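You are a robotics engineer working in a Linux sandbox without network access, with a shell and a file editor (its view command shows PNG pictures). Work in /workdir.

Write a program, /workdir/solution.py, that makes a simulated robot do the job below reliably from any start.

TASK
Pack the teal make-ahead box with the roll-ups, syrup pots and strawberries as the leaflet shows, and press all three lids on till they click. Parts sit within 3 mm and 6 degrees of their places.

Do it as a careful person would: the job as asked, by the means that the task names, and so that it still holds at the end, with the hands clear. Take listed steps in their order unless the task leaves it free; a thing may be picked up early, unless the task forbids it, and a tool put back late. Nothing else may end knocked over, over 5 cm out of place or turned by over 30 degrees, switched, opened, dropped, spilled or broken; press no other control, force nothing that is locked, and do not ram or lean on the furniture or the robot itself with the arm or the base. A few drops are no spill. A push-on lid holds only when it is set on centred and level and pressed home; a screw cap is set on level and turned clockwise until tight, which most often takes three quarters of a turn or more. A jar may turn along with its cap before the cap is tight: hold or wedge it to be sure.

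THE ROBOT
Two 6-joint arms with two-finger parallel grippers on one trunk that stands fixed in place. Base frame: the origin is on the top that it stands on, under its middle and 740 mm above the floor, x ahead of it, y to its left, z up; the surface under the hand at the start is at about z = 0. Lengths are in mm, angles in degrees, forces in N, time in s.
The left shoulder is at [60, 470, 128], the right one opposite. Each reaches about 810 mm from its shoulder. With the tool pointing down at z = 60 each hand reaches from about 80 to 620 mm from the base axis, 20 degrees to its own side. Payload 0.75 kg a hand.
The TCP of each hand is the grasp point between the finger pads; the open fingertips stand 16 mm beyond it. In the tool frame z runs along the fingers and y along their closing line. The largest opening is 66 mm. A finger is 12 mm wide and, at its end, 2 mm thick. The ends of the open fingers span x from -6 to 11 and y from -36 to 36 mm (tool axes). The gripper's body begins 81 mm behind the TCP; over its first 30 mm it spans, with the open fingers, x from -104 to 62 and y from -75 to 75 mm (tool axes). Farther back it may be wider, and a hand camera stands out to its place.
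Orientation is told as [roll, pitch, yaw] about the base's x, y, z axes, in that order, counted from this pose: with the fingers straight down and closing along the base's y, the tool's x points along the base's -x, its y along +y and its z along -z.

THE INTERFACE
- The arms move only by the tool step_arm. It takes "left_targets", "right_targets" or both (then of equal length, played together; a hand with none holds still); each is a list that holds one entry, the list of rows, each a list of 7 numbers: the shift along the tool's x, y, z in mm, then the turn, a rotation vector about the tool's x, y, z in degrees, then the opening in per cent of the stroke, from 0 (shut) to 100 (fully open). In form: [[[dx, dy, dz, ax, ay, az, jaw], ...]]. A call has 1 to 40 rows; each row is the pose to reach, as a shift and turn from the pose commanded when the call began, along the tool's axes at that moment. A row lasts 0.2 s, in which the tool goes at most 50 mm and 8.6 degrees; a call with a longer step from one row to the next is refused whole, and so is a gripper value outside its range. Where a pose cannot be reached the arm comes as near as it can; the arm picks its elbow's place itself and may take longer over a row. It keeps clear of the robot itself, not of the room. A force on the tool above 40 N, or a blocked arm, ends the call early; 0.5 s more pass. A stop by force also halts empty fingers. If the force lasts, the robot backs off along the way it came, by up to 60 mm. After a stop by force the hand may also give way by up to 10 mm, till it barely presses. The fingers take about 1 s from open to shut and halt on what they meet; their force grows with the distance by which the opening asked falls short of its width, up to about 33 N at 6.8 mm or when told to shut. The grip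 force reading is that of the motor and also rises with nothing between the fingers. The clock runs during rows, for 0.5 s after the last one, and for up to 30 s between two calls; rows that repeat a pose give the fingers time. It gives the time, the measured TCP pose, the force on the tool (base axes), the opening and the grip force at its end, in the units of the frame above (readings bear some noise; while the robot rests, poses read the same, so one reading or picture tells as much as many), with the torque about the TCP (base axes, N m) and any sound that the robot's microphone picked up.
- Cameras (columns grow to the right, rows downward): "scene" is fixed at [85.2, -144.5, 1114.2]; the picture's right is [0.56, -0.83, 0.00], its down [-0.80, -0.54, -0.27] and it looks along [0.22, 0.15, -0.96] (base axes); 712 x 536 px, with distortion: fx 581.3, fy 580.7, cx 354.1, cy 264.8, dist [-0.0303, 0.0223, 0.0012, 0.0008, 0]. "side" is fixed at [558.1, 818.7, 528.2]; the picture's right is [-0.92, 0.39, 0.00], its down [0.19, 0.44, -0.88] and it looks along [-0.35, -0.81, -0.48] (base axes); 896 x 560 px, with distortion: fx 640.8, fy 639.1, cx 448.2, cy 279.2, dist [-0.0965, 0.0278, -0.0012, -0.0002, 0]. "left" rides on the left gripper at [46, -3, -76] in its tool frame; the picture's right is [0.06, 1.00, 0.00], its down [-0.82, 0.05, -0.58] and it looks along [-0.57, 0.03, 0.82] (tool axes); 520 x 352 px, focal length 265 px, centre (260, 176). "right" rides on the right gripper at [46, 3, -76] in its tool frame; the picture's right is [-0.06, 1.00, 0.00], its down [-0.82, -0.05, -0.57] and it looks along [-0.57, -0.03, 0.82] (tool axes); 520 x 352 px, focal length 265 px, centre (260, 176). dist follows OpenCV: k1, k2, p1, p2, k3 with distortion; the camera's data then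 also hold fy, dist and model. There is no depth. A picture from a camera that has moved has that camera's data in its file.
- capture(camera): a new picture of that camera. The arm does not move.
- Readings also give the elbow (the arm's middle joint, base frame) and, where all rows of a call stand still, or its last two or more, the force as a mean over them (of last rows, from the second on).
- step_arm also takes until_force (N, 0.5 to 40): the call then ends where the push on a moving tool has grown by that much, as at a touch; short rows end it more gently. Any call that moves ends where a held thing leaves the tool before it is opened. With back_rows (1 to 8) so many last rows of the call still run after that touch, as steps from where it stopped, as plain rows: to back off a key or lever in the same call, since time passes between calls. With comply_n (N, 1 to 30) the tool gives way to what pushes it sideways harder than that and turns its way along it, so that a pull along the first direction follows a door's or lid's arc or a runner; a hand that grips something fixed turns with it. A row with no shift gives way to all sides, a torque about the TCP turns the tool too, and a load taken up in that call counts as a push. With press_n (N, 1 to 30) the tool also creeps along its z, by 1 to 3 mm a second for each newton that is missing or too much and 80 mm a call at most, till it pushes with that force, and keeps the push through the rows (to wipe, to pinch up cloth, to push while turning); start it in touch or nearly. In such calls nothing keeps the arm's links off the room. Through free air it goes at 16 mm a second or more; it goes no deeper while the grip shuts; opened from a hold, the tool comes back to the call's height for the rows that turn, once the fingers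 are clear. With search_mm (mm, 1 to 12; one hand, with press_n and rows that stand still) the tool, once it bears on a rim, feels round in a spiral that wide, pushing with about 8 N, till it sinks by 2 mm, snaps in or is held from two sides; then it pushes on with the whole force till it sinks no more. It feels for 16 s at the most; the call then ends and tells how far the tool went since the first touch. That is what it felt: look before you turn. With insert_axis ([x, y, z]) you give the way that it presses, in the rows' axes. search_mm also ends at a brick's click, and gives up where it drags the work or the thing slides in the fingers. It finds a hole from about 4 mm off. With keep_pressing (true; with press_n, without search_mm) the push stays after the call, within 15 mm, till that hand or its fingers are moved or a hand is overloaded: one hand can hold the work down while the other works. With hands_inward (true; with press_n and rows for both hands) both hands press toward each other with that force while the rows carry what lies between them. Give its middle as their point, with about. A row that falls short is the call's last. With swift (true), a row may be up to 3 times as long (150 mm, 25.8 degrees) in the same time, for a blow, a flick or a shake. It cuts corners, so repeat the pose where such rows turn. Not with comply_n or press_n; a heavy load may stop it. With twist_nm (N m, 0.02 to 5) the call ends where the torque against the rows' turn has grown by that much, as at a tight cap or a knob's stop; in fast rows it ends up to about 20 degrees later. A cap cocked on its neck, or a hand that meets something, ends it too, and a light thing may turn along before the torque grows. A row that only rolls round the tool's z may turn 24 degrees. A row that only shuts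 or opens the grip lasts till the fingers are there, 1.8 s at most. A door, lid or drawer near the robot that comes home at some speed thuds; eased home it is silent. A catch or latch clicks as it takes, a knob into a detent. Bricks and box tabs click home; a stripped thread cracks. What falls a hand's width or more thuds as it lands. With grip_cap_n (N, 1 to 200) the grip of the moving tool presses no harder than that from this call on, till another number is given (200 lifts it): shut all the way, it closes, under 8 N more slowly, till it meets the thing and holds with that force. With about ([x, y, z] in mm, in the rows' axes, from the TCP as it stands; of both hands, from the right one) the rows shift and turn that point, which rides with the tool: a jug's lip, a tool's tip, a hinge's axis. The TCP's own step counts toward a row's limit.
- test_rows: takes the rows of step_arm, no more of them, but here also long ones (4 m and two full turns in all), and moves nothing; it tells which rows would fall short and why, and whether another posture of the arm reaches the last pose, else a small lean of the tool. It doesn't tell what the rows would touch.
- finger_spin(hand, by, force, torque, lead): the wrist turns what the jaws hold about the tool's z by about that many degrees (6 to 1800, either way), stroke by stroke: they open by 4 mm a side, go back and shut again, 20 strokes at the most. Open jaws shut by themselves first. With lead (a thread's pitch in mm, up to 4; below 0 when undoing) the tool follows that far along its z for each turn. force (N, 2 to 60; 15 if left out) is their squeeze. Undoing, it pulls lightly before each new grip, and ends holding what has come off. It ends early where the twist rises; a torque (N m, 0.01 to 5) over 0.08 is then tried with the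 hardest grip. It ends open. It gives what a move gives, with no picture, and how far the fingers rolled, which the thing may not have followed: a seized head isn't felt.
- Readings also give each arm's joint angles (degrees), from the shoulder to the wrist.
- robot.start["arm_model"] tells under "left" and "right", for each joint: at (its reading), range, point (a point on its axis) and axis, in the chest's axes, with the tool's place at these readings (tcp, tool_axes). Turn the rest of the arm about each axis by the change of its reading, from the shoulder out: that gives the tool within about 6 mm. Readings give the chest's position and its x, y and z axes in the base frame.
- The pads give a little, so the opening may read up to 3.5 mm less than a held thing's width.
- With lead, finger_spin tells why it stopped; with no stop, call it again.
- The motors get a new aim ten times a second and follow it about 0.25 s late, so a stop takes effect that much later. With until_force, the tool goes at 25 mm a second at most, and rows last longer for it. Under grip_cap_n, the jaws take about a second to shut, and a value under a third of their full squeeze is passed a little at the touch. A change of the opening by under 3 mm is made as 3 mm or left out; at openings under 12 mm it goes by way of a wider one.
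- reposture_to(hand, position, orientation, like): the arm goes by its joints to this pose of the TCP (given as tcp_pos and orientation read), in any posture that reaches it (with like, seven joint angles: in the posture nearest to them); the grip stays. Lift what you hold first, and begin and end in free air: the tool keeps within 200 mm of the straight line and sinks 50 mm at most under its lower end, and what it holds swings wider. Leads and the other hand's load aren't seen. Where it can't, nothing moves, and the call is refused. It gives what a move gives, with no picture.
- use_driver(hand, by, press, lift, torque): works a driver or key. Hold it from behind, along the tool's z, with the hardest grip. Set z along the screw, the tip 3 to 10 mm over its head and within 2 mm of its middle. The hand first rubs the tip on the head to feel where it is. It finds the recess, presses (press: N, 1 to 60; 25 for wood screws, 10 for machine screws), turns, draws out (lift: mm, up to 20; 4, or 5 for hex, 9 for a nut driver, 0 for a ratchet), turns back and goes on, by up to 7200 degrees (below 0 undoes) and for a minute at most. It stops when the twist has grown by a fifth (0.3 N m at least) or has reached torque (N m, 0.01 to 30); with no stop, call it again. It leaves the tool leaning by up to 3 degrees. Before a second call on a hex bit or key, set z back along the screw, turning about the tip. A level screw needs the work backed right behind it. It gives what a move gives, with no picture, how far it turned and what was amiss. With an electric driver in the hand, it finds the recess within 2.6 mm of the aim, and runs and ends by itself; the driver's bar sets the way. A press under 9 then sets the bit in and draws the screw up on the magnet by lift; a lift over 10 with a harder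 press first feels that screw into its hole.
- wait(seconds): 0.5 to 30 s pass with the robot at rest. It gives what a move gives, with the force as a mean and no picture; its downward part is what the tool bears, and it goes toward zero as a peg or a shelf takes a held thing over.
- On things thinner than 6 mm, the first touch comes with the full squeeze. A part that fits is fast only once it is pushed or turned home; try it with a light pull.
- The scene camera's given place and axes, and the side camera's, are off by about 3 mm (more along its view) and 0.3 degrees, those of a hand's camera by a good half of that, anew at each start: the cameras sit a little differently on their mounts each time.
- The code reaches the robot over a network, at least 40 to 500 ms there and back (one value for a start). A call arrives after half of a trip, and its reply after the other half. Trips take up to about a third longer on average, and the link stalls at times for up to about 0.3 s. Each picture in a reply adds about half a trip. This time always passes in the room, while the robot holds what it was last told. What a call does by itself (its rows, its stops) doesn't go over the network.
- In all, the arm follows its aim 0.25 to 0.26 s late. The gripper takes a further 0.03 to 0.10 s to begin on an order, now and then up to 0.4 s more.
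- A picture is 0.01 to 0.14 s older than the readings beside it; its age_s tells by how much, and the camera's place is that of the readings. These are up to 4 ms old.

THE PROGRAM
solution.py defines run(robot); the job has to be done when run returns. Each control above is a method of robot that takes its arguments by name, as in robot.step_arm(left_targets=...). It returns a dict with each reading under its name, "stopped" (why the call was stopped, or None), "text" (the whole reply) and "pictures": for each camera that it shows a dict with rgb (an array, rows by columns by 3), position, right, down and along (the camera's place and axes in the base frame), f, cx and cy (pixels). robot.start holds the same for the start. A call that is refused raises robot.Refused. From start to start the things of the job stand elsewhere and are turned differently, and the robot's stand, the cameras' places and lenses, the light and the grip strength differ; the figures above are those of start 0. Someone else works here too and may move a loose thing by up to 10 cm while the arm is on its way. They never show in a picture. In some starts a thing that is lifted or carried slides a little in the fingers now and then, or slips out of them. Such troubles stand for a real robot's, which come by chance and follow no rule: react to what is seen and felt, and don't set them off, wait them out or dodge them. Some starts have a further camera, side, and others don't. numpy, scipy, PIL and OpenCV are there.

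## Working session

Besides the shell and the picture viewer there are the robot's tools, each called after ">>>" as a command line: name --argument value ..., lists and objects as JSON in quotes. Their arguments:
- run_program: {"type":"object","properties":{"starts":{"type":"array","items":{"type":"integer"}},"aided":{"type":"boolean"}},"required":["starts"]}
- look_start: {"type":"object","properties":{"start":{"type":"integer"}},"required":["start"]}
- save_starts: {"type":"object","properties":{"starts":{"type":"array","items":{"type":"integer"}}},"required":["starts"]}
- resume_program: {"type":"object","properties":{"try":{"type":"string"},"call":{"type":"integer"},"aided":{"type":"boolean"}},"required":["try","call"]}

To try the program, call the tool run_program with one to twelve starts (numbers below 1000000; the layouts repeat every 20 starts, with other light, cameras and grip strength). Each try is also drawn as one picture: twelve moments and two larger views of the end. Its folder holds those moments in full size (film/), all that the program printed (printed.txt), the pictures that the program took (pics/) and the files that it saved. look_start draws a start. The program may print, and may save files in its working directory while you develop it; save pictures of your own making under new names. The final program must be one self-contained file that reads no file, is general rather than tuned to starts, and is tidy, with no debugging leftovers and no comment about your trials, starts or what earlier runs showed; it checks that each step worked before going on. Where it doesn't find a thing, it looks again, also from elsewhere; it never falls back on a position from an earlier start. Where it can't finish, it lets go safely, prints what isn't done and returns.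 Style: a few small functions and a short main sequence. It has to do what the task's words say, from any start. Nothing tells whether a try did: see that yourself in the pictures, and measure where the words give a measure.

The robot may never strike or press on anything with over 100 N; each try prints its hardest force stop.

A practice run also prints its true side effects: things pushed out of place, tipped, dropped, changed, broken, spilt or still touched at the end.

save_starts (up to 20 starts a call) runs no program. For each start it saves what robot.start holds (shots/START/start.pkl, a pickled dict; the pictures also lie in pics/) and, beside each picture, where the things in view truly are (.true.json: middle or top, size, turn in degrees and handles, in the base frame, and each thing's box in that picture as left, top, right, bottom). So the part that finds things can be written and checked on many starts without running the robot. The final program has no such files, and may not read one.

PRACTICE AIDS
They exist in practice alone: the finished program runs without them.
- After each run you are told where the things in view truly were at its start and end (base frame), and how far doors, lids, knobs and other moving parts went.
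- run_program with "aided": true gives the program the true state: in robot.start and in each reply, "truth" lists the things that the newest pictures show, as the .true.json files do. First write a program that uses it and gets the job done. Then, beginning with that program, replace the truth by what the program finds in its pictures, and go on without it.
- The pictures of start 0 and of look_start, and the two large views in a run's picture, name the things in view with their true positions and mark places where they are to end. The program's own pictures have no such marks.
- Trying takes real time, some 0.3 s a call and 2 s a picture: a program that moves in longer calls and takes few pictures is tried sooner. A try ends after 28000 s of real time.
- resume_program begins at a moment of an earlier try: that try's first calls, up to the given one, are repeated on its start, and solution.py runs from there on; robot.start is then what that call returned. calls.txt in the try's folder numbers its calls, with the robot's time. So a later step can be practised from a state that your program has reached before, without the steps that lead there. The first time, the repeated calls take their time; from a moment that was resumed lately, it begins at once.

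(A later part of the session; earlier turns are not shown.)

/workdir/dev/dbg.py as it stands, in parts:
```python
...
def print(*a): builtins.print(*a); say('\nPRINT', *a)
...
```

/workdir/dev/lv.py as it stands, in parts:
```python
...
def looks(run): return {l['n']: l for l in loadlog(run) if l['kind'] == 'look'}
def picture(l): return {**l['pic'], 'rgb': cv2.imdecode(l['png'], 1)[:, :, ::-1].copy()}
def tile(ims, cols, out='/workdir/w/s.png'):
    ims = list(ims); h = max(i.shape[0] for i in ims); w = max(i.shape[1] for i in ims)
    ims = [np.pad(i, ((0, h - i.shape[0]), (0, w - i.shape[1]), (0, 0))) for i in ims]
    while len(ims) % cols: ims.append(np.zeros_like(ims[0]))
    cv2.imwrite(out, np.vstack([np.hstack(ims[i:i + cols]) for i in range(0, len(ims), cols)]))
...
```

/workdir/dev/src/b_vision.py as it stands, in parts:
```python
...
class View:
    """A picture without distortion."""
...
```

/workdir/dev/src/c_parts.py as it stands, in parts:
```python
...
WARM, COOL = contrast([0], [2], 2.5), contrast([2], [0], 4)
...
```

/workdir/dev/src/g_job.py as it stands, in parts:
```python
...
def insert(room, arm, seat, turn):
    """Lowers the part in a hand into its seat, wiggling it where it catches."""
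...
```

```bash
cd /workdir; sed 's/ ERR([^)]*)//g' runs/016_start40/trace.txt | cut -c1-300 | head -215
```

```text
  #1 t=3 l (249.6 488.6 249.6 | 130.0 tilt 0.5) o66.1 F[1.0, -0.2, 1.3] g0.1    miss [-0.4 -1.4 -0.4]
  #3 t=7 r (249.2 -492.7 248.3 | -130.0 tilt 1.2) o66.1 F[0.8, -0.4, -0.9] g0.1    miss [-0.8 -2.7 -1.7]
LOOK 1 #5 scene 10.2s: SOUGHT tray (364.2 301.7 0.0 | 90.1 tilt 0.0); SOUGHT tray (365.9 -308.5 0.0 | 90.0 tilt 0.0); SOUGHT box (345.2 -5.0 0.0 | -83.1 tilt 0.0); SOUGHT box lid (416.2 -307.9 4.3 | 90.1 tilt 0.0); SOUGHT rack (394.4 365.7 4.3 | 87.2 tilt 0.0); SOUGHT roll-up (317.8 233.0 20.1 | 90.
  #6 t=21 l (285.5 103.2 224.1 | 120.8 tilt 11.7) o66.1 F[-2.5, 2.5, -1.4] g0.1    miss [ 1.1  1.1 -3.3]
LOOK 2 #7 left 0.4s: box <0.87/0.79/1 0.87/0.79/1> d[-5.6  7.1 -0.  -0.   0.   0.1]; box lid d[ 7.9 -3.8 -0.  -0.  -0.   0.4]; roll-up d[ 6.4 -7.1  1.   0.  -0.  -0.2]
  #8 t=24 l (368.4 119.7 188.9 | 81.1 tilt 18.8) o66.1 F[-3.1, 2.5, -1.5] g0.0    miss [0.4 0.5 0.2]
LOOK 3 #9 left 0.5s: box <0.69/0.75/21 0.73/0.76/16> d[ 7.9 10.2 -0.   0.2  0.   0.6]; box lid d[ 1.9  0.8  0.  -0.  -0.  -0. ]; pot lid d[15.8 -2.3 -0.   0.  -0.   0. ]; pot lid d[11.9  4.1 -0.  -0.  -0.  -0. ]; long divider d[ -3.3 -11.1  -0.   -0.   -0.   -0.4]; short divider d[ -5.4 -11.1   0.  
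  #10 t=29 l (226.1 39.0 189.6 | 161.0 tilt 19.0) o66.1 F[-1.6, 3.5, -2.0] g0.0    miss [-0.8 -0.   0.8]
LOOK 4 #11 left 0.4s: box <0.65/0.68/2 0.84/0.67/1> d[-0.2 -1.5 -0.  -0.1 -0.   0.6]; roll-up d[-7.6 -6.9  3.2  0.   0.  -0.6]; roll-up d[  0.  -11.6   0.1  -0.    0.   -0.4]; roll-up d[ 0.6 -7.1  2.4 -0.   0.   0.6]; long divider NO <0.43/0.39/0>; short divider d[-3.5  0.7 -0.   0.   0.   0.3]
  #12 t=32 l (256.6 356.6 206.6 | 149.4 tilt 6.8) o66.1 F[2.2, -2.0, 1.5] g0.0    miss [ 0.5 -0.4 -0.9]
LOOK 5 #13 left 0.4s: box; rack d[ -3.3 -12.5   0.1  -0.1   0.    0.2]; roll-up d[ 1.5 -2.1 -0.4  0.  -0.  -0.3]; roll-up d[-5.9  1.   0.6  0.   0.  -0.1]; roll-up d[-0.1  1.7  1.2 -0.   0.   0.8]; roll-up d[-2.1  2.3  3.4  0.   0.  -0.6]; strawberry d[ 1.9 11.5 -0.  -0.   0.   6.2]; strawberry d[ 1
  #14 t=35 l (251.8 490.6 249.4 | 129.9 tilt 0.5) o66.1 F[-1.6, 0.1, -1.9] g0.0    miss [ 1.8  0.6 -0.6]
  #15 t=38 r (292.1 -110.6 226.0 | -122.6 tilt 11.6) o66.1 F[-2.0, -2.6, -1.4] g0.1    miss [ 0.7  1.7 -2. ]
LOOK 6 #16 right 0.6s: box <0.94/0.87/4 0.94/0.87/3> d[ 3.7 -7.4 -0.   0.   0.  -0.8]; rack d[ 2.1  0.2 -0.1  0.   0.   0.3]; roll-up; roll-up; roll-up; roll-up NO <0.54/0.52/0>
  #17 t=42 r (236.5 -49.1 188.9 | -162.1 tilt 19.3) o66.1 F[-0.1, -3.2, -1.2] g0.0    miss [ 0.5 -0.9 -0.4]
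LOOK 7 #18 right 0.3s: box <0.69/0.73/11 0.69/0.73/10> d[-3.3  6.8 -0.  -0.1  0.   0.8]; roll-up; strawberry d[ 1.4 -1.1 -0.2  0.   0.  -2. ]; long divider d[-4.1  0.2 -0.   0.  -0.  -0. ]
  #19 t=46 r (373.8 -131.1 188.0 | -82.9 tilt 19.2) o66.1 F[-2.7, -2.0, -1.8] g0.0    miss [ 0.   0.7 -1.4]
LOOK 8 #20 right 0.5s: box <0.97/0.92/4 0.97/0.92/1> d[ 1.  -2.7  0.   0.  -0.  -0.3]; rack; roll-up; roll-up; roll-up; roll-up NO <0.50/0.48/2>; strawberry; strawberry; syrup pot NO <0.52/0.52/0>; syrup pot NO <0.18/0.29/0>
  #21 t=50 r (264.2 -364.3 206.4 | -151.9 tilt 6.9) o66.1 F[2.1, 1.0, 0.6] g0.2    miss [ 0.4  0.5 -1.9]
LOOK 9 #22 right 0.2s: box lid d[-2.5 -1.1 -0.  -0.   0.  -0.3]; pot lid d[-0.6 -7.2 -0.1 -0.  -0.  -0. ]; long divider; short divider
  #23 t=53 r (249.7 -489.8 249.4 | -129.9 tilt 0.3) o66.1 F[-1.9, 0.1, -2.9] g0.0    miss [-0.3  0.2 -0.6]
-- fill box
-- approach box left
  #24 t=57 r (270.5 -190.4 210.3 | -69.9 tilt 31.6) o66.1 F[-1.5, -1.1, -0.5] g0.0    miss [ 2.  -1.7 -1.5]
  #25 t=61 l (307.7 100.7 155.3 | -173.4 tilt 0.6) o66.1 F[-2.2, 3.1, -1.1] g0.1    miss [-1.1  0.4 -2. ]
LOOK 10 #26 left 0.3s: box <0.96/0.95/4 0.97/0.96/0>; rack NO <0.04/0.54/1>; roll-up; roll-up; roll-up; roll-up NO <0.54/0.48/0>; strawberry; strawberry
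  #27 t=63 l (343.0 104.4 89.4 | -173.6 tilt 0.3) o66.1 F[0.4, 0.5, 0.8] g0.0    miss [-1.1  0.2 -0.9]
LOOK 11 #28 left 0.2s: box <0.98/0.96/1 0.98/0.96/0>; roll-up; roll-up; roll-up
CHECK box False offset [159.89   0.26   6.54] tries 0 rel [ 14.  159.3  -0.3  -0.2  -0.1   6.5]
-- take box left
  #29 t=65 l (343.1 104.1 87.7 | -173.6 tilt 0.5) o19.4 F[0.5, -0.1, 0.8] g0.1   
  #30 t=66 l (344.6 104.3 76.7 | -173.2 tilt 0.1) o19.4 F[0.3, -0.8, 1.3] g0.0    miss [ 0.3  0.4 -0.5]
  #31 t=68 l (343.8 104.3 45.1 | -173.3 tilt 0.2) o19.4 F[-0.6, 0.6, -0.4] g0.1    miss [-0.5  0.4 -0.6]
  #32 t=70 l (343.9 103.9 44.9 | -173.4 tilt 0.1) o3.5 F[0.1, -0.5, 6.6] g27.6 {'grip_cap_n': 200}  
  #33 t=71 l (343.1 105.0 66.7 | -173.5 tilt 0.5) o3.8 F[0.6, -0.6, -5.0] g27.9    miss [-0.8  1.1 -3.2]
LOOK 12 #34 left 0.1s: box <0.85/0.85/1 0.84/0.84/0>; roll-up
-- carry box left
  #35 t=74 l (342.0 106.5 111.7 | -173.5 tilt 1.3) o3.8 F[-0.1, 0.6, -5.2] g28.2    miss [-1.1  1.6 -3.4]
  #36 t=76 l (196.5 119.7 110.1 | 180.0 tilt 0.9) o3.8 F[1.6, -3.7, -3.5] g28.2    miss [-0.8  1.4 -3.2]
LOOK 13 #37 right 0.4s: box <0.93/0.88/13 0.94/0.88/1> d[ 0.1 -0.4 -2.3 -0.2  1.2 -0.1]; roll-up; syrup pot NO <0.48/0.47/0>; syrup pot NO <0.14/0.25/0>
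LOOK 14 #38 left 0.1s: box <0.83/0.83/0 0.85/0.85/0>
  #39 t=80 l (197.8 120.2 68.5 | 180.0 tilt 1.0) o3.8 F[0.1, 0.0, -1.7] g27.9    miss [ 0.1  1.8 -0.5]
  #40 t=81 l (198.1 118.4 59.7 | 179.9 tilt 1.1) o3.8 F[0.6, -0.1, -1.8] g28.0    miss [0.4 0.1 0.7]
LOOK 15 #41 right 0.4s: box <0.89/0.87/7 0.89/0.87/0>; roll-up; strawberry; syrup pot NO <0.47/0.48/0>; syrup pot NO <0.13/0.24/0>
LOOK 16 #42 left 0.1s: box <0.94/0.95/0 0.95/0.95/0>
-- insert box left
  #43 t=83 l (197.1 118.4 56.9 | -179.9 tilt 1.4) o3.8 F[0.1, -0.5, -2.8] g27.7    miss [-0.6  0.1 -0.2]
  #44 t=85 l (197.6 119.0 45.8 | 180.0 tilt 1.3) o3.8 F[-0.1, 1.5, -2.6] g27.5    miss [-0.1  0.7 -1.3]
LOOK 17 #45 right 0.4s: box <0.94/0.90/2 0.94/0.91/0>; roll-up; strawberry NO <0.51/0.51/0>; strawberry; syrup pot NO <0.49/0.50/0>; syrup pot NO <0.14/0.24/0>
LOOK 18 #46 left 0.1s: box <0.92/0.92/1 0.92/0.92/0>
  #47 t=87 l (197.5 118.7 43.8 | 180.0 tilt 1.3) o3.8 F[-1.6, 1.4, 5.6] g27.5    miss [-0.2  0.4  0.8]
-- let_go box left
  #48 t=88 l (199.4 117.9 43.8 | 180.0 tilt 1.5) o18.6 F[0.0, -0.4, 1.2] g0.1   
  #49 t=90 l (199.7 116.7 94.1 | -180.0 tilt 2.4) o18.6 F[-0.3, 0.2, -1.8] g0.0    miss [ 0.2 -2.3  4.1]
-- approach box left
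  #50 t=92 l (165.2 116.9 161.3 | 180.0 tilt 1.1) o66.1 F[-0.1, -0.2, -2.8] g0.0    miss [ 0.3 -0.8  4.3]
LOOK 19 #51 left 0.3s: box <0.95/0.92/6 0.97/0.93/5> d[-0.8 -1.4 -0.3 -0.  -0.   0.3]; roll-up; roll-up; roll-up; roll-up; strawberry
  #52 t=94 l (197.1 117.6 90.0 | -179.5 tilt 0.1) o66.1 F[0.1, -1.2, 1.3] g0.0    miss [-0.5 -0.8  0.2]
LOOK 20 #53 left 0.2s: box <0.98/0.96/0 0.97/0.96/0>; roll-up; roll-up NO <0.43/0.45/1>; roll-up; roll-up NO <0.45/0.43/1>; strawberry
CHECK box True offset [ 0.27 -0.17  0.25] tries 1 rel [-0.1  0.2 -0.3 -0.  -0.   0.3]
-- fill long divider
-- approach long divider right
  #54 t=100 l (270.2 190.4 209.4 | 70.1 tilt 32.0) o66.1 F[-1.9, 1.0, -1.2] g0.1    miss [ 1.   0.1 -1.3]
  #55 t=103 r (292.1 -292.2 151.9 | -90.1 tilt 0.2) o66.1 F[0.3, -0.3, 0.9] g0.1    miss [-1.3  0.3  0.4]
LOOK 21 #56 right 0.3s: box; box lid; roll-up; pot lid; short divider; long divider <0.87/0.84/1 0.86/0.83/0 0.91/0.88/0>
  #57 t=105 r (292.9 -256.6 86.2 | -90.0 tilt 0.2) o66.1 F[-0.9, -0.5, 1.4] g0.0    miss [-0.7  0.6  1.7]
LOOK 22 #58 right 0.2s: box; box lid; pot lid; short divider; long divider <0.87/0.84/2 0.87/0.84/0 0.89/0.87/0>
CHECK long divider False offset [274.04   1.61  89.63] tries 0 rel [  97.1 -256.3    1.6    0.     0.    89.6]
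-- take long divider right
  #59 t=107 r (292.5 -256.4 85.2 | -90.0 tilt 0.2) o28.1 F[-0.7, 1.2, 1.4] g0.1   
  #60 t=108 r (293.8 -257.1 72.1 | -90.0 tilt 0.3) o28.1 F[-0.1, 0.0, 2.0] g0.0    miss [ 0.4 -0.   0.5]
  #61 t=110 r (294.0 -256.9 46.4 | -90.0 tilt 0.2) o28.1 F[1.1, 0.4, 1.4] g0.0    miss [ 0.5  0.1 -0.2]
  #62 t=111 r (293.7 -256.9 46.2 | -90.2 tilt 0.2) o11.3 F[0.2, -0.8, 4.6] g27.9 {'grip_cap_n': 200}  
  #63 t=113 r (293.9 -257.2 68.7 | -90.1 tilt 0.8) o11.3 F[0.1, 0.2, -1.3] g27.9    miss [ 0.2 -0.2 -2.5]
LOOK 23 #64 right 0.2s: box; pot lid; short divider; long divider <0.78/0.77/1 0.77/0.77/1>
-- carry long divider right
  #65 t=116 r (293.6 -256.9 108.1 | -90.1 tilt 0.8) o11.3 F[0.4, -0.3, -2.0] g27.7    miss [-0.3 -0.4 -2.5]
  #66 t=120 r (191.0 -4.9 108.5 | 0.1 tilt 0.5) o11.3 F[-2.2, -4.3, -1.5] g27.8    miss [-0.7 -0.6 -1.2]
LOOK 24 #67 left 0.4s: box <0.93/0.82/1 0.93/0.83/1>; pot lid; pot lid; short divider; long divider <0.94/0.92/0 0.94/0.92/0>
LOOK 25 #68 right 0.3s: box <0.97/0.82/3 0.98/0.83/1>; long divider <0.96/0.94/0 0.97/0.96/0>
  #69 t=123 r (192.1 -3.5 98.4 | 0.3 tilt 0.3) o11.3 F[0.4, 1.8, -0.1] g28.4    miss [0.3 0.8 0.3]
  #70 t=124 r (191.9 -4.1 87.4 | 0.0 tilt 0.3) o11.3 F[0.2, 1.3, 1.4] g27.5    miss [ 0.1  0.1 -0.6]
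LOOK 26 #71 left 0.4s: box <0.92/0.86/1 0.92/0.87/0>; pot lid; pot lid; short divider; long divider <0.94/0.93/0 0.94/0.92/0>
LOOK 27 #72 right 0.2s: box <1.00/0.78/1 1.00/0.79/1>; long divider <0.95/0.94/0 0.97/0.95/0>
-- insert long divider right
  #73 t=126 r (193.1 -5.3 85.8 | 0.1 tilt 0.3) o11.3 F[-0.5, 1.0, 2.0] g28.2    miss [ 1.4 -1.  -0.2]
  #74 t=128 r (192.1 -4.1 76.7 | 0.1 tilt 0.4) o11.3 F[0.4, 0.5, 2.0] g28.0    miss [0.4 0.1 0.6]
LOOK 28 #75 left 0.2s: box; pot lid; short divider; long divider <0.94/0.93/1 0.95/0.93/0>
LOOK 29 #76 right 0.2s: box; long divider <0.96/0.95/0 0.98/0.97/0>
  #77 t=131 r (191.7 -4.3 45.3 | 0.1 tilt 0.6) o11.3 F[0.0, -0.8, 8.5] g27.9    miss [ 0.  -0.   2.7]
-- let_go long divider right
  #78 t=132 r (191.7 -4.6 42.8 | 0.1 tilt 0.6) o28.1 F[-0.1, 0.8, 1.3] g0.1   
  #79 t=134 r (191.6 -4.1 84.4 | 0.1 tilt 0.5) o28.1 F[-0.3, 0.1, -1.7] g0.0    miss [-0.1  0.9  0.4]
-- approach long divider right
  #80 t=136 r (228.8 -4.8 149.2 | -0.1 tilt 0.3) o66.1 F[-2.1, -3.7, -1.1] g0.1    miss [ 1.6 -0.4  0.9]
LOOK 30 #81 right 0.3s: box; strawberry; short divider; long divider <0.98/0.97/1 0.99/0.99/0 0.99/0.98/0>
  #82 t=138 r (192.1 -3.4 84.7 | 0.2 tilt 0.1) o66.1 F[-0.8, 0.6, 1.4] g0.2    miss [0.8 0.3 0.7]
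LOOK 31 #83 right 0.2s: box; long divider <0.98/0.98/1 0.98/0.98/1 0.98/0.98/0>
LOOK 32 #84 left 0.3s: box; pot lid; short divider; long divider <0.95/0.92/1 0.96/0.92/0 0.94/0.91/0>
CHECK long divider True offset [0.67 0.82 0.1 ] tries 1 rel [ -0.7   0.1   0.7   0.1   0.1 179.9] TRUE in box (9.0 0.0 4.0 | 90.0 tilt 0.0) 0
-- fill short divider
-- approach short divider right
  #85 t=140 l (268.9 137.6 210.6 | 69.7 tilt 31.9) o66.1 F[-2.0, 1.2, -2.0] g0.0    miss [-0.2  0.  -0. ]
  #86 t=145 r (252.1 -257.5 148.6 | -90.3 tilt 0.6) o66.1 F[1.1, 1.8, 0.0] g0.0    miss [-0.9 -1.1 -2.8]
LOOK 33 #87 right 0.3s: box; box lid; roll-up; roll-up; roll-up NO <0.28/0.28/0>; pot lid; long divider; short divider <0.96/0.96/0 0.97/0.96/0 0.97/0.97/0>
  #88 t=147 r (252.6 -221.4 85.8 | -90.1 tilt 0.6) o66.1 F[1.5, 0.9, 2.3] g0.0    miss [-0.3  0.1  1.4]
LOOK 34 #89 right 0.2s: box; long divider; short divider <0.99/0.93/0 0.99/0.94/0 0.98/0.94/0>
CHECK short divider False offset [177.43   1.35   0.24] tries 0 rel [167.8  57.6   1.3  -0.    0.  179.8]
-- take short divider right
  #90 t=149 r (252.3 -221.8 83.4 | -90.1 tilt 0.3) o19.4 F[0.7, -0.9, 0.2] g0.1   
  #91 t=150 r (252.6 -220.9 71.7 | -90.1 tilt 0.3) o19.4 F[0.3, 0.4, 1.5] g0.1    miss [-0.3  0.6  0.4]
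  #92 t=152 r (252.7 -221.1 46.9 | -90.0 tilt 0.4) o19.4 F[-0.1, 0.1, 1.3] g0.0    miss [-0.3  0.4 -0.4]
  #93 t=153 r (252.9 -221.2 46.7 | -89.9 tilt 0.3) o2.9 F[0.3, 0.9, 4.4] g28.3 {'grip_cap_n': 200}  
  #94 t=155 r (253.3 -220.0 72.6 | -89.9 tilt 0.6) o2.9 F[-0.2, -0.6, -2.4] g28.2    miss [0.4 1.2 0.9]
LOOK 35 #95 right 0.1s: short divider <0.67/0.69/1 0.68/0.69/0>
-- carry short divider right
  #96 t=157 r (254.1 -219.0 111.4 | -89.9 tilt 0.6) o2.9 F[0.6, 0.6, -2.7] g27.9    miss [1.1 0.6 0.4]
  #97 t=160 r (196.5 -51.9 111.8 | -89.9 tilt 0.2) o2.9 F[-1.3, -2.3, -0.7] g27.9    miss [1.3 1.4 1.2]
LOOK 36 #98 left 0.4s: box <0.98/0.89/1 0.97/0.89/1>; pot lid; pot lid; long divider; short divider <0.99/0.93/0 0.99/0.93/0>
LOOK 37 #99 right 0.3s: box <0.95/0.90/2 0.96/0.91/0>; short divider <0.59/0.61/0 0.63/0.65/1>
  #100 t=163 r (194.6 -54.7 98.2 | -89.8 tilt 0.1) o2.9 F[0.2, 0.5, 1.4] g27.5    miss [-0.4 -1.5 -0.9]
  #101 t=164 r (193.7 -53.1 88.2 | -89.8 tilt 0.5) o2.9 F[-0.5, -0.7, 0.6] g28.8    miss [-1.3  0.2 -0.9]
LOOK 38 #102 left 0.4s: box <0.97/0.89/1 0.97/0.90/0>; pot lid; long divider; short divider <0.97/0.91/0 0.98/0.92/0>
LOOK 39 #103 right 0.3s: box <0.98/0.89/1 0.98/0.89/0>; short divider <0.58/0.60/0 0.87/0.87/3> d[ 2.7 -0.1 -3.3  0.1 -4.4  0.3]
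-- insert short divider right
  #104 t=166 r (195.2 -52.5 91.0 | -90.3 tilt 4.0) o2.9 F[-1.1, -4.3, -2.4] g28.1    miss [ 0.4 -0.1  0.8]
  #105 t=168 r (193.9 -51.8 81.4 | -89.7 tilt 3.9) o2.9 F[0.0, 1.5, 1.3] g27.9    miss [-0.9  0.7  1.2]
LOOK 40 #106 left 0.3s: box; pot lid; long divider; short divider <0.97/0.90/2 0.97/0.90/1> d[-1.6  0.2  1.8  0.1  1.5 -0. ]
LOOK 41 #107 right 0.2s: box; short divider <0.84/0.84/7 0.89/0.89/4>
  #108 t=172 r (195.4 -51.8 48.4 | -89.8 tilt 3.4) o2.9 F[-0.5, -3.3, 8.8] g28.0    miss [0.5 0.  2.9]
-- let_go short divider right
  #109 t=173 r (195.0 -51.4 45.7 | -89.8 tilt 3.5) o20.0 F[-0.3, 0.1, 1.2] g0.0   
  #110 t=175 r (195.7 -48.0 84.8 | -89.7 tilt 3.4) o20.0 F[-0.6, -0.1, -2.1] g0.0    miss [-0.   1.2  1. ]
-- approach short divider right
  #111 t=176 r (195.4 -88.0 148.3 | -89.3 tilt 0.1) o66.1 F[1.7, 4.3, 0.4] g0.1    miss [0.1 0.5 0.1]
LOOK 42 #112 right 0.4s: box; rack NO <0.03/0.76/0>; roll-up; roll-up NO <0.35/0.35/0>; strawberry; strawberry; long divider; syrup pot NO <0.50/0.52/0>; short divider <0.97/0.97/0 0.97/0.97/0 0.97/0.97/0>
  #113 t=179 r (195.9 -53.9 85.5 | -89.8 tilt 0.2) o66.1 F[-0.4, -2.8, -0.6] g0.1    miss [ 1.  -0.5  1.5]
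LOOK 43 #114 right 0.3s: box; roll-up; strawberry; long divider; short divider <0.97/0.97/1 0.98/0.98/0 0.98/0.98/0>
LOOK 44 #115 left 0.3s: box; pot lid; pot lid; long divider; short divider <0.99/0.96/1 0.99/0.92/0 0.99/0.94/0>
CHECK short divider True offset [0.44 0.16 0.54] tries 1 rel [  -0.4   -0.2    0.    -0.3    0.1 -179.5] TRUE in box (60.0 1.0 4.0 | 1.0 tilt 0.0) 0
-- fill rack
-- approach rack left
  #116 t=182 r (268.0 -134.6 211.4 | -70.1 tilt 32.3) o66.1 F[0.1, 0.4, -2.0] g0.1    miss [-0.3  0.4 -0.5]
  #117 t=185 l (407.8 392.3 144.0 | 87.2 tilt 0.8) o66.1 F[-2.7, 1.1, -1.2] g0.1    miss [-1.7  0.2 -1.6]
LOOK 45 #118 left 0.5s: box; roll-up; roll-up; roll-up; roll-up d[-0.9 -2.5 -1.6  0.   0.  -0.3]; long divider; syrup pot; rack <0.97/0.92/3 0.97/0.92/3 0.97/0.92/0>
  #119 t=188 l (408.6 357.5 84.4 | 86.8 tilt 0.2) o66.1 F[0.3, -0.2, 1.3] g0.0    miss [0.7 0.2 0.4]
LOOK 46 #120 left 0.4s: box; roll-up; roll-up; roll-up; roll-up; syrup pot; rack <0.97/0.91/2 0.97/0.91/1 0.97/0.91/0>
CHECK rack False offset [369.32   2.15   3.04] tries 0 rel [-301.7  213.     2.    -0.2   -0.   177. ]
-- take rack left
  #121 t=190 l (408.2 357.9 82.7 | 86.8 tilt 0.2) o19.7 F[-0.2, -0.4, 0.8] g0.2   
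  #122 t=191 l (407.5 357.9 66.3 | 87.2 tilt 0.3) o19.7 F[0.3, -0.4, 1.7] g0.1    miss [-0.4  0.7  0.2]
  #123 t=193 l (407.6 356.1 40.6 | 86.9 tilt 0.1) o19.7 F[0.2, 0.3, 1.0] g0.0    miss [-0.4 -1.2 -0.4]
  #124 t=194 l (407.8 356.1 40.2 | 86.9 tilt 0.1) o3.2 F[0.9, -1.2, 6.0] g28.3 {'grip_cap_n': 200}  
  #125 t=196 l (408.5 355.2 65.2 | 86.8 tilt 0.2) o3.2 F[-0.5, 0.5, -3.5] g27.6    miss [ 0.8 -0.9  0. ]
LOOK 47 #126 left 0.2s: syrup pot; rack <0.94/0.87/1 0.95/0.87/0>
-- carry rack left
  #127 t=198 l (409.4 354.9 103.7 | 86.8 tilt 0.1) o3.2 F[-0.2, 0.3, -2.4] g28.3    miss [-0.2 -1.  -0.2]
  #128 t=204 l (195.4 55.5 100.1 | 89.6 tilt 1.2) o3.2 F[-1.3, 2.7, -0.8] g28.3    miss [ 0.3  0.9 -3. ]
LOOK 48 #129 right 0.7s: box <0.97/0.89/1 0.97/0.89/0>; roll-up; roll-up; roll-up; strawberry NO <0.47/0.47/0>; strawberry; long divider; short divider; syrup pot NO <0.39/0.43/0>; syrup pot NO <0.16/0.27/0>; rack <0.91/0.81/2 0.91/0.81/2>
LOOK 49 #130 left 0.2s: box <1.00/0.76/0 ->; rack <0.63/0.68/0 0.64/0.68/0>
  #131 t=206 l (194.2 54.6 103.0 | 90.2 tilt 0.7) o3.2 F[0.6, -0.5, -2.5] g28.0    miss [-0.7  0.  -0. ]
  #132 t=208 l (194.5 53.6 94.8 | 89.8 tilt 0.5) o3.2 F[0.0, -0.3, 0.6] g27.8    miss [-0.4 -0.9 -0.3]
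LOOK 50 #133 right 0.7s: box <0.95/0.89/0 0.94/0.88/0>; roll-up; roll-up; roll-up; strawberry; strawberry; long divider; short divider; syrup pot NO <0.44/0.47/0>; syrup pot NO <0.18/0.27/0>; rack <0.89/0.80/1 0.89/0.79/1>
LOOK 51 #134 left 0.3s: box <0.37/0.36/1 0.56/0.58/0>; rack <0.90/0.84/0 0.89/0.84/0>
-- insert rack left
  #135 t=210 l (195.7 55.9 91.3 | 89.4 tilt 0.8) o3.2 F[0.8, -2.3, -0.3] g28.1    miss [-0.   0.4 -1.7]
  #136 t=212 l (196.1 56.2 82.6 | 89.4 tilt 0.7) o3.2 F[-0.3, -0.4, 0.4] g28.9    miss [ 0.3  0.6 -0.4]
LOOK 52 #137 right 0.5s: box; roll-up; roll-up; roll-up; strawberry; strawberry; long divider; short divider; syrup pot NO <0.36/0.40/0>; syrup pot NO <0.19/0.25/0>; rack <0.89/0.80/0 0.89/0.80/0>
LOOK 53 #138 left 0.2s: box; short divider; rack <0.79/0.77/2 0.80/0.77/0>
  #139 t=216 l (196.4 55.4 39.6 | 89.7 tilt 0.4) o3.2 F[-0.4, 2.0, 14.3] g28.1    miss [1.  0.7 3.6]
-- let_go rack left
  #140 t=217 l (196.1 55.8 35.1 | 89.7 tilt 0.8) o19.1 F[-0.5, 0.2, 0.7] g0.0   
  #141 t=220 l (196.5 54.6 84.8 | 89.9 tilt 0.7) o19.1 F[-0.4, 0.0, -0.6] g0.0    miss [ 0.5 -0.6  0.9]
-- approach rack left
  #142 t=221 l (196.4 92.2 140.6 | 90.1 tilt 0.3) o66.1 F[0.8, -2.3, 0.2] g0.0    miss [-0.   0.3 -0.5]
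LOOK 54 #143 left 0.5s: box; pot lid; long divider; short divider; rack <0.95/0.89/7 0.95/0.89/7 0.95/0.89/1> d[ 0.8 -0.8  3.7 -0.   0.4 -0.1]
  #144 t=223 l (197.8 55.8 85.4 | 89.6 tilt 0.2) o66.1 F[-1.5, 2.8, 0.0] g0.0    miss [ 0.8 -1.1  1.4]
LOOK 55 #145 left 0.4s: box; pot lid; long divider; short divider; rack <0.99/0.93/1 0.99/0.93/1 0.99/0.92/0>
LOOK 56 #146 right 0.6s: box; roll-up; roll-up; roll-up; strawberry; strawberry; long divider; short divider; syrup pot NO <0.43/0.46/0>; syrup pot NO <0.17/0.28/0>; rack <0.89/0.80/0 0.89/0.79/0 0.92/0.82/0>
CHECK rack False offset [2.5  1.79 0.26] tries 1 rel [ -1.8   1.7   1.4  -0.3  -0.2 179.9] TRUE in box (-55.0 1.0 4.0 | 180.0 tilt 0.0) 0
-- take rack left
  #147 t=226 l (197.6 53.8 85.8 | 89.7 tilt 0.6) o19.4 F[-0.6, 3.0, -0.7] g0.1   
  #148 t=228 l (196.2 57.5 65.4 | 89.7 tilt 0.2) o19.4 F[0.8, -0.4, 1.6] g0.0    miss [-0.7  0.5 -0.1]
  #149 t=230 l (197.2 57.1 40.6 | 89.7 tilt 0.1) o19.4 F[1.0, -1.2, 1.1] g0.1    miss [0.3 0.1 0.2]
  #150 t=231 l (196.6 57.0 40.0 | 89.7 tilt 0.1) o3.2 F[-0.5, 0.9, 4.9] g28.2 {'grip_cap_n': 200}  
  #151 t=233 l (196.7 57.7 64.2 | 89.8 tilt 0.2) o3.2 F[0.2, -0.3, -1.8] g27.6    miss [ 0.1  0.6 -0.8]
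LOOK 57 #152 left 0.2s: box; rack <0.97/0.87/2 0.97/0.86/0>
-- carry rack left
  #153 t=235 l (197.0 58.5 103.6 | 89.8 tilt 0.3) o3.2 F[0.3, 0.5, -2.6] g27.2    miss [-0.9  0.1  0.1]
  #154 t=236 l (195.6 57.1 102.8 | 89.9 tilt 0.6) o3.2 F[-1.6, 2.3, -0.7] g28.2    miss [ 0.4  1.4 -0.3]
LOOK 58 #155 right 0.6s: box <0.96/0.89/0 0.96/0.89/0>; roll-up; roll-up; roll-up; strawberry; long divider; short divider; syrup pot NO <0.43/0.46/0>; syrup pot NO <0.17/0.27/0>; rack <0.89/0.79/4 0.90/0.80/2>
LOOK 59 #156 left 0.3s: box <1.00/0.82/0 ->; rack <0.65/0.67/0 0.66/0.67/0>
  #157 t=238 l (196.1 55.4 102.5 | 89.9 tilt 0.6) o3.2 F[-2.1, 2.9, -1.2] g28.1    miss [ 0.9 -0.4 -0.7]
  #158 t=240 l (194.7 56.3 94.6 | 89.8 tilt 0.4) o3.2 F[0.3, 0.4, 0.9] g27.9    miss [-0.4  0.4 -0.6]
LOOK 60 #159 right 0.7s: box <0.93/0.87/1 0.93/0.87/0>; roll-up; roll-up; roll-up; strawberry; strawberry; long divider; short divider; syrup pot NO <0.42/0.44/0>; syrup pot NO <0.16/0.26/0>; rack <0.89/0.80/1 0.89/0.79/1>
LOOK 61 #160 left 0.3s: box <1.00/0.92/0 0.98/0.98/0>; short divider; rack <0.89/0.82/1 0.89/0.81/0>
-- insert rack left
  #161 t=242 l (195.4 56.1 92.9 | 90.3 tilt 0.6) o3.2 F[-0.1, 1.1, -1.1] g28.1    miss [ 0.3  0.2 -0.2]
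  #162 t=244 l (194.4 55.6 83.1 | 89.9 tilt 0.6) o3.2 F[0.4, -0.1, 0.8] g28.2    miss [-0.7 -0.3  0. ]
LOOK 62 #163 right 0.6s: box; roll-up; roll-up; roll-up; strawberry; strawberry; long divider; short divider; syrup pot NO <0.49/0.49/0>; syrup pot NO <0.17/0.27/0>; rack <0.88/0.79/0 0.88/0.79/0>
LOOK 63 #164 left 0.2s: box; short divider; rack <0.79/0.74/1 0.77/0.73/0>
  #165 t=248 l (194.2 55.4 40.1 | 89.8 tilt 0.4) o3.2 F[-0.1, 2.5, 10.8] g27.8    miss [-0.9 -0.5  4. ]
-- let_go rack left
  #166 t=250 l (194.3 55.2 36.7 | 89.7 tilt 0.5) o19.1 F[-0.3, -0.8, 1.2] g0.1   
  #167 t=252 l (194.3 54.5 85.4 | 89.9 tilt 0.5) o19.1 F[0.4, 0.5, -2.3] g0.1    miss [-0.2 -0.3  1.4]
-- approach rack left
  #168 t=253 l (192.9 89.3 143.2 | 90.0 tilt 0.2) o65.5 F[0.9, -4.0, 0.0] g0.0    miss [-1.6 -0.3  0.5]
LOOK 64 #169 left 0.5s: box; pot lid; long divider; short divider; rack <0.97/0.85/4 0.97/0.84/3 0.97/0.85/1> d[ 0.9 -0.8  2.6 -0.2 -0.1 -0.1]
  #170 t=256 l (196.0 54.5 84.5 | 89.6 tilt 0.2) o65.5 F[-0.4, 3.2, 0.3] g0.1    miss [ 0.9 -0.8  0.5]
LOOK 65 #171 left 0.4s: box; pot lid; long divider; short divider; rack <0.99/0.93/1 0.99/0.93/1 0.99/0.93/0>
LOOK 66 #172 right 0.6s: box; roll-up; roll-up; roll-up; strawberry; strawberry; long divider; short divider; syrup pot NO <0.41/0.44/1>; syrup pot NO <0.17/0.27/0>; rack <0.87/0.79/1 0.87/0.79/0 0.92/0.82/1>
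CHECK rack True offset [0.04 1.72 0.28] tries 2 rel [ -0.   -0.    1.6  -0.   -0.1 179.7] TRUE in box (-54.0 -1.0 4.0 | 180.0 tilt 0.0) 0
-- fill roll-up
-- approach roll-up left
```

```bash
cd /workdir; sed 's/ ERR([^)]*)//g' runs/016_start40/trace.txt | cut -c1-300 | sed -n 215,275p; python3 dev/lv.py 016 35,37,39,49,69-76 4 0.9
```

```text
-- approach roll-up left
  #173 t=259 r (205.5 -136.0 210.5 | -69.8 tilt 31.9) o66.1 F[2.2, 2.4, 1.1] g0.1    miss [ 1.2 -0.9 -1.3]
  #174 t=261 l (355.9 258.5 135.0 | 89.6 tilt 14.4) o65.5 F[-2.4, 1.0, -1.0] g0.0    miss [-0.2  0.9 -1.1]
LOOK 67 #175 left 0.4s: box; rack; roll-up; roll-up; roll-up; pot lid; strawberry; strawberry; long divider; short divider; roll-up <0.97/0.97/2 0.99/0.99/0 0.99/0.99/0>
  #176 t=264 l (342.0 221.7 83.3 | 89.7 tilt 14.0) o65.5 F[0.8, 0.5, 1.0] g0.0    miss [-0.8 -1.1 -0.2]
LOOK 68 #177 left 0.3s: box; rack; roll-up; roll-up; strawberry; strawberry; long divider; roll-up <0.98/0.98/1 0.98/0.98/0 0.98/0.98/0>
CHECK roll-up False offset [258.46   3.97   0.05] tries 0 rel [ 168.3 -196.2    4.    -0.     0.    -0. ]
-- take roll-up left
  #178 t=266 l (341.0 221.9 81.4 | 89.8 tilt 14.0) o41.5 F[0.4, -0.6, 1.4] g0.1   
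  #179 t=267 l (336.5 222.7 56.2 | 89.8 tilt 13.9) o41.5 F[1.2, -0.3, 1.9] g0.1    miss [ 0.6 -0.2  0.1]
  #180 t=269 l (330.3 223.6 32.8 | 89.7 tilt 13.8) o41.5 F[0.7, -0.4, 0.0] g0.0    miss [0.2 0.7 0.3]
  #181 t=272 l (328.1 223.8 29.6 | 89.7 tilt 14.2) o21.5 F[-0.3, 0.2, 0.6] g4.6 {'grip_cap_n': 4}  
  #182 t=274 l (327.6 223.8 54.6 | 89.7 tilt 14.2) o21.2 F[0.0, -0.5, -2.9] g4.2    miss [-0.6 -0.  -0.1]
LOOK 69 #183 left 0.2s: box; roll-up; strawberry; roll-up <0.91/0.91/2 0.95/0.95/1>
-- carry roll-up left
  #184 t=276 l (328.4 225.0 88.7 | 89.7 tilt 14.2) o21.2 F[0.1, -0.3, -2.2] g4.3    miss [-0.2  0.6  0.4]
  #185 t=280 l (131.7 57.6 87.0 | 89.8 tilt 13.8) o21.2 F[-1.1, 3.2, -0.6] g4.1    miss [-0.7  0.8 -1.2]
LOOK 70 #186 right 0.5s: box <0.91/0.88/0 0.92/0.88/0>; rack; roll-up; roll-up; roll-up; long divider; short divider; roll-up <0.81/0.80/1 0.81/0.81/1>
LOOK 71 #187 left 0.3s: box <1.00/0.94/0 1.00/0.95/0>; rack; pot lid; roll-up <0.68/0.68/1 0.73/0.73/1>
  #188 t=284 l (132.6 57.0 49.9 | 89.7 tilt 13.8) o21.2 F[-0.6, -0.7, 1.4] g4.2    miss [ 0.4  0.1 -0.3]
  #189 t=285 l (132.0 57.5 39.5 | 89.4 tilt 13.9) o21.2 F[0.6, -0.2, 0.4] g4.1    miss [-0.2  0.7 -0.7]
LOOK 72 #190 right 0.4s: box <0.94/0.90/0 0.95/0.90/0>; rack; roll-up; roll-up; roll-up; long divider; short divider; roll-up NO <0.41/0.41/0 0.33/0.33/0>
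LOOK 73 #191 left 0.3s: box <1.00/0.89/0 1.00/0.91/0>; rack; long divider; roll-up NO <0.29/0.29/0 0.49/0.48/10>
PRINT Setback: the roll-up is not where it was

-- recover
  #192 t=287 l (131.9 57.8 39.1 | 89.4 tilt 13.9) o21.2 F[0.9, -0.4, 0.1] g3.8   
-- carry roll-up left
  #193 t=289 l (132.1 57.9 88.3 | 89.5 tilt 14.1) o21.2 F[-0.4, -0.6, -1.8] g3.9    miss [0.2 0.1 0. ]
  #194 t=290 l (133.3 55.9 89.9 | 89.9 tilt 13.9) o21.2 F[0.3, 0.5, -0.9] g4.4    miss [ 1.1 -1.   1.7]
LOOK 74 #195 right 0.4s: box <0.95/0.91/0 0.95/0.90/0>; rack; roll-up; roll-up; roll-up; long divider; short divider; roll-up <0.80/0.78/2 0.83/0.82/1>
LOOK 75 #196 left 0.3s: box <1.00/0.96/0 1.00/0.96/0>; rack; pot lid; roll-up <0.68/0.68/0 0.71/0.71/1>
  #197 t=293 l (132.7 57.6 49.8 | 89.9 tilt 14.0) o21.2 F[0.0, -1.2, 0.4] g3.5    miss [ 0.6  0.7 -0.5]
  #198 t=295 l (133.0 57.3 40.7 | 89.8 tilt 14.0) o21.2 F[0.7, -0.3, 1.2] g4.2    miss [0.9 0.4 0.4]
LOOK 76 #199 right 0.4s: box <0.95/0.91/0 0.94/0.90/0>; rack; roll-up; roll-up; roll-up; long divider; short divider; roll-up NO <0.25/0.27/0 0.26/0.27/0>
LOOK 77 #200 left 0.2s: box <1.00/0.85/0 1.00/0.89/0>; rack; long divider; roll-up NO <0.31/0.31/0 0.31/0.31/1>
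PRINT Setback: the roll-up is not where it was

-- recover
  #201 t=297 l (132.8 57.6 40.1 | 89.8 tilt 14.1) o21.2 F[-0.2, -0.2, 0.0] g3.7   
-- carry roll-up left
  #202 t=299 l (131.8 58.0 88.2 | 89.8 tilt 14.2) o21.2 F[-1.0, -0.1, -3.1] g4.0    miss [-1.   0.4 -0.1]
  #203 t=300 l (132.6 57.7 89.4 | 89.5 tilt 14.0) o21.2 F[-0.3, 1.1, -0.4] g4.1    miss [0.5 0.8 1.1]
LOOK 78 #204 right 0.4s: box <0.97/0.92/0 0.98/0.92/0>; rack; roll-up; roll-up; roll-up; long divider; short divider; roll-up <0.78/0.78/0 0.81/0.81/0>
LOOK 79 #205 left 0.3s: box <1.00/0.97/1 1.00/0.97/0>; rack; pot lid; roll-up <0.68/0.68/0 0.74/0.74/1>
  #206 t=303 l (131.9 56.4 49.9 | 89.5 tilt 14.0) o21.2 F[0.4, -1.4, 1.3] g4.1    miss [-0.2 -0.6 -0.4]
  #207 t=304 l (131.8 56.7 39.5 | 89.5 tilt 14.2) o21.2 F[0.9, -1.5, 1.0] g4.1    miss [-0.3 -0.2 -0.8]
LOOK 80 #208 right 0.4s: box <0.93/0.90/0 0.96/0.91/0>; rack; roll-up; roll-up; roll-up; long divider; short divider; roll-up NO <0.36/0.36/0 0.30/0.30/0>
LOOK 81 #209 left 0.2s: box <1.00/0.84/0 1.00/0.89/0>; rack; long divider; roll-up NO <0.30/0.30/0 0.50/0.50/7>
PRINT Setback: the roll-up is not where it was

-- recover
  #210 t=306 l (131.3 57.0 38.8 | 89.5 tilt 14.2) o21.2 F[0.1, -0.9, -0.3] g4.2   
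-- carry roll-up left
  #211 t=308 l (130.8 56.9 88.3 | 89.6 tilt 14.4) o21.2 F[-0.3, -0.1, -2.4] g4.1    miss [-0.5 -0.1 -0. ]
  #212 t=310 l (131.4 56.5 88.8 | 89.7 tilt 14.1) o21.2 F[1.2, -2.7, -0.5] g4.7    miss [-0.7 -0.5  0.6]
LOOK 82 #213 right 0.4s: box <0.95/0.90/0 0.97/0.91/0>; rack; roll-up; roll-up; roll-up; long divider; short divider; roll-up <0.79/0.79/1 0.83/0.82/1>
LOOK 83 #214 left 0.2s: box <1.00/0.97/0 1.00/0.97/0>; rack; pot lid; roll-up <0.66/0.66/0 0.72/0.72/1> d[-2.3 -0.2  0.3  0.  -3.  -0.8]
  #215 t=313 l (131.3 59.9 49.9 | 90.6 tilt 14.3) o21.2 F[0.5, 0.1, 0.5] g3.7    miss [-0.6  0.3 -0.1]
  #216 t=314 l (132.4 59.5 40.0 | 90.4 tilt 14.1) o21.2 F[0.1, -0.9, 1.1] g3.9    miss [ 0.5 -0.1  0.1]
LOOK 84 #217 right 0.4s: box <0.93/0.90/0 0.93/0.90/0>; rack; roll-up; roll-up; roll-up; long divider; short divider; roll-up NO <0.43/0.43/0 0.44/0.44/0>
```

View /workdir/w/s.png

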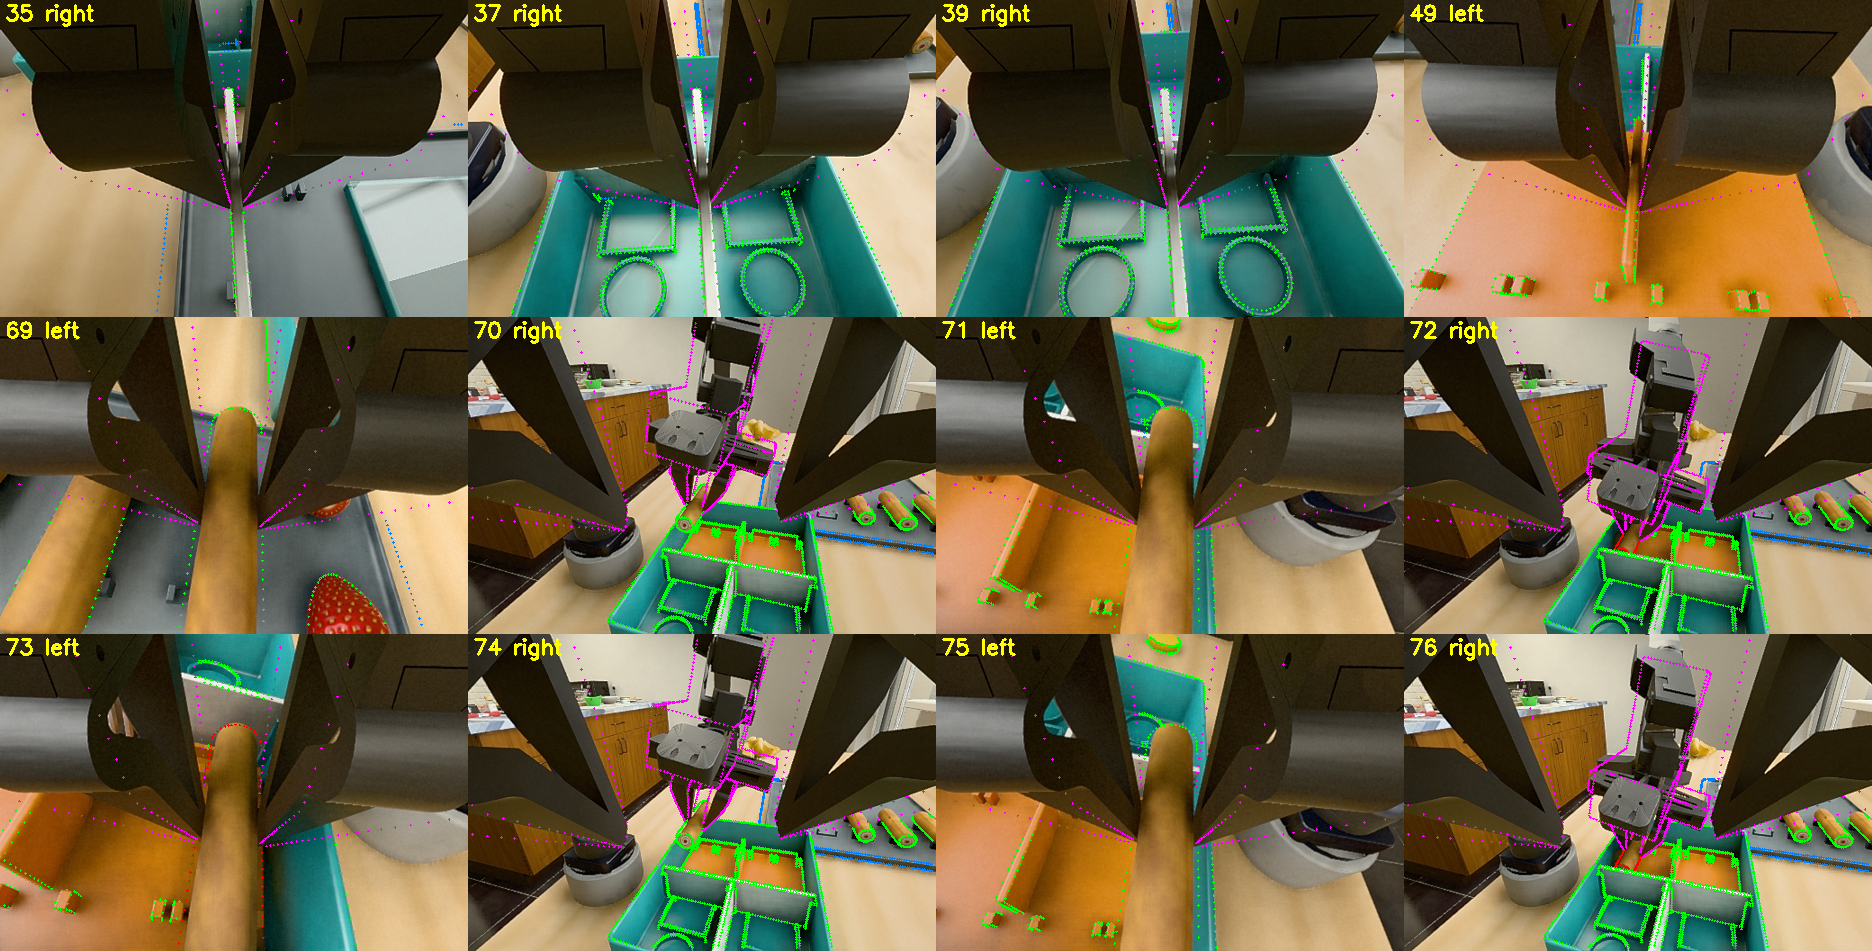

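```bash
cd /workdir; cat > dev/s1.py <<'E'
import sys; sys.path.insert(0,'dev')
from lv import *
ims=[]
for run,ns in (('016',range(67,90,2)),('010',range(60,110,3)),('009',range(60,110,6))):
    try: L=looks(run)
    except Exception as e: print(e); continue
    for n in ns:
        if n not in L or L[n]['name']=='scene': continue
        l=L[n]; v=View(picture(l)); c=v.image+10
        hsv=cv2.cvtColor(v.image,cv2.COLOR_RGB2HSV); h=(hsv[...,0]+60)%360-60
        t=np.minimum(WARM(v.image), (h-22)/10)
        row=[v.image[:,:,::-1], np.dstack([np.clip((h-15)/30,0,1)*255]*3), np.dstack([np.clip(t/1.5,0,1)*255]*3)]
        im=np.hstack([cv2.resize(r.clip(0,255).astype(np.uint8)[::-1,::-1],None,fx=.6,fy=.6) for r in row]); cv2.putText(im,f'{run} {n}',(5,20),0,.6,(0,255,255),2); ims.append(im)
tile(ims[2:6]+ims[12:22],2)
E
python3 dev/s1.py
```

```text
(no output)
```

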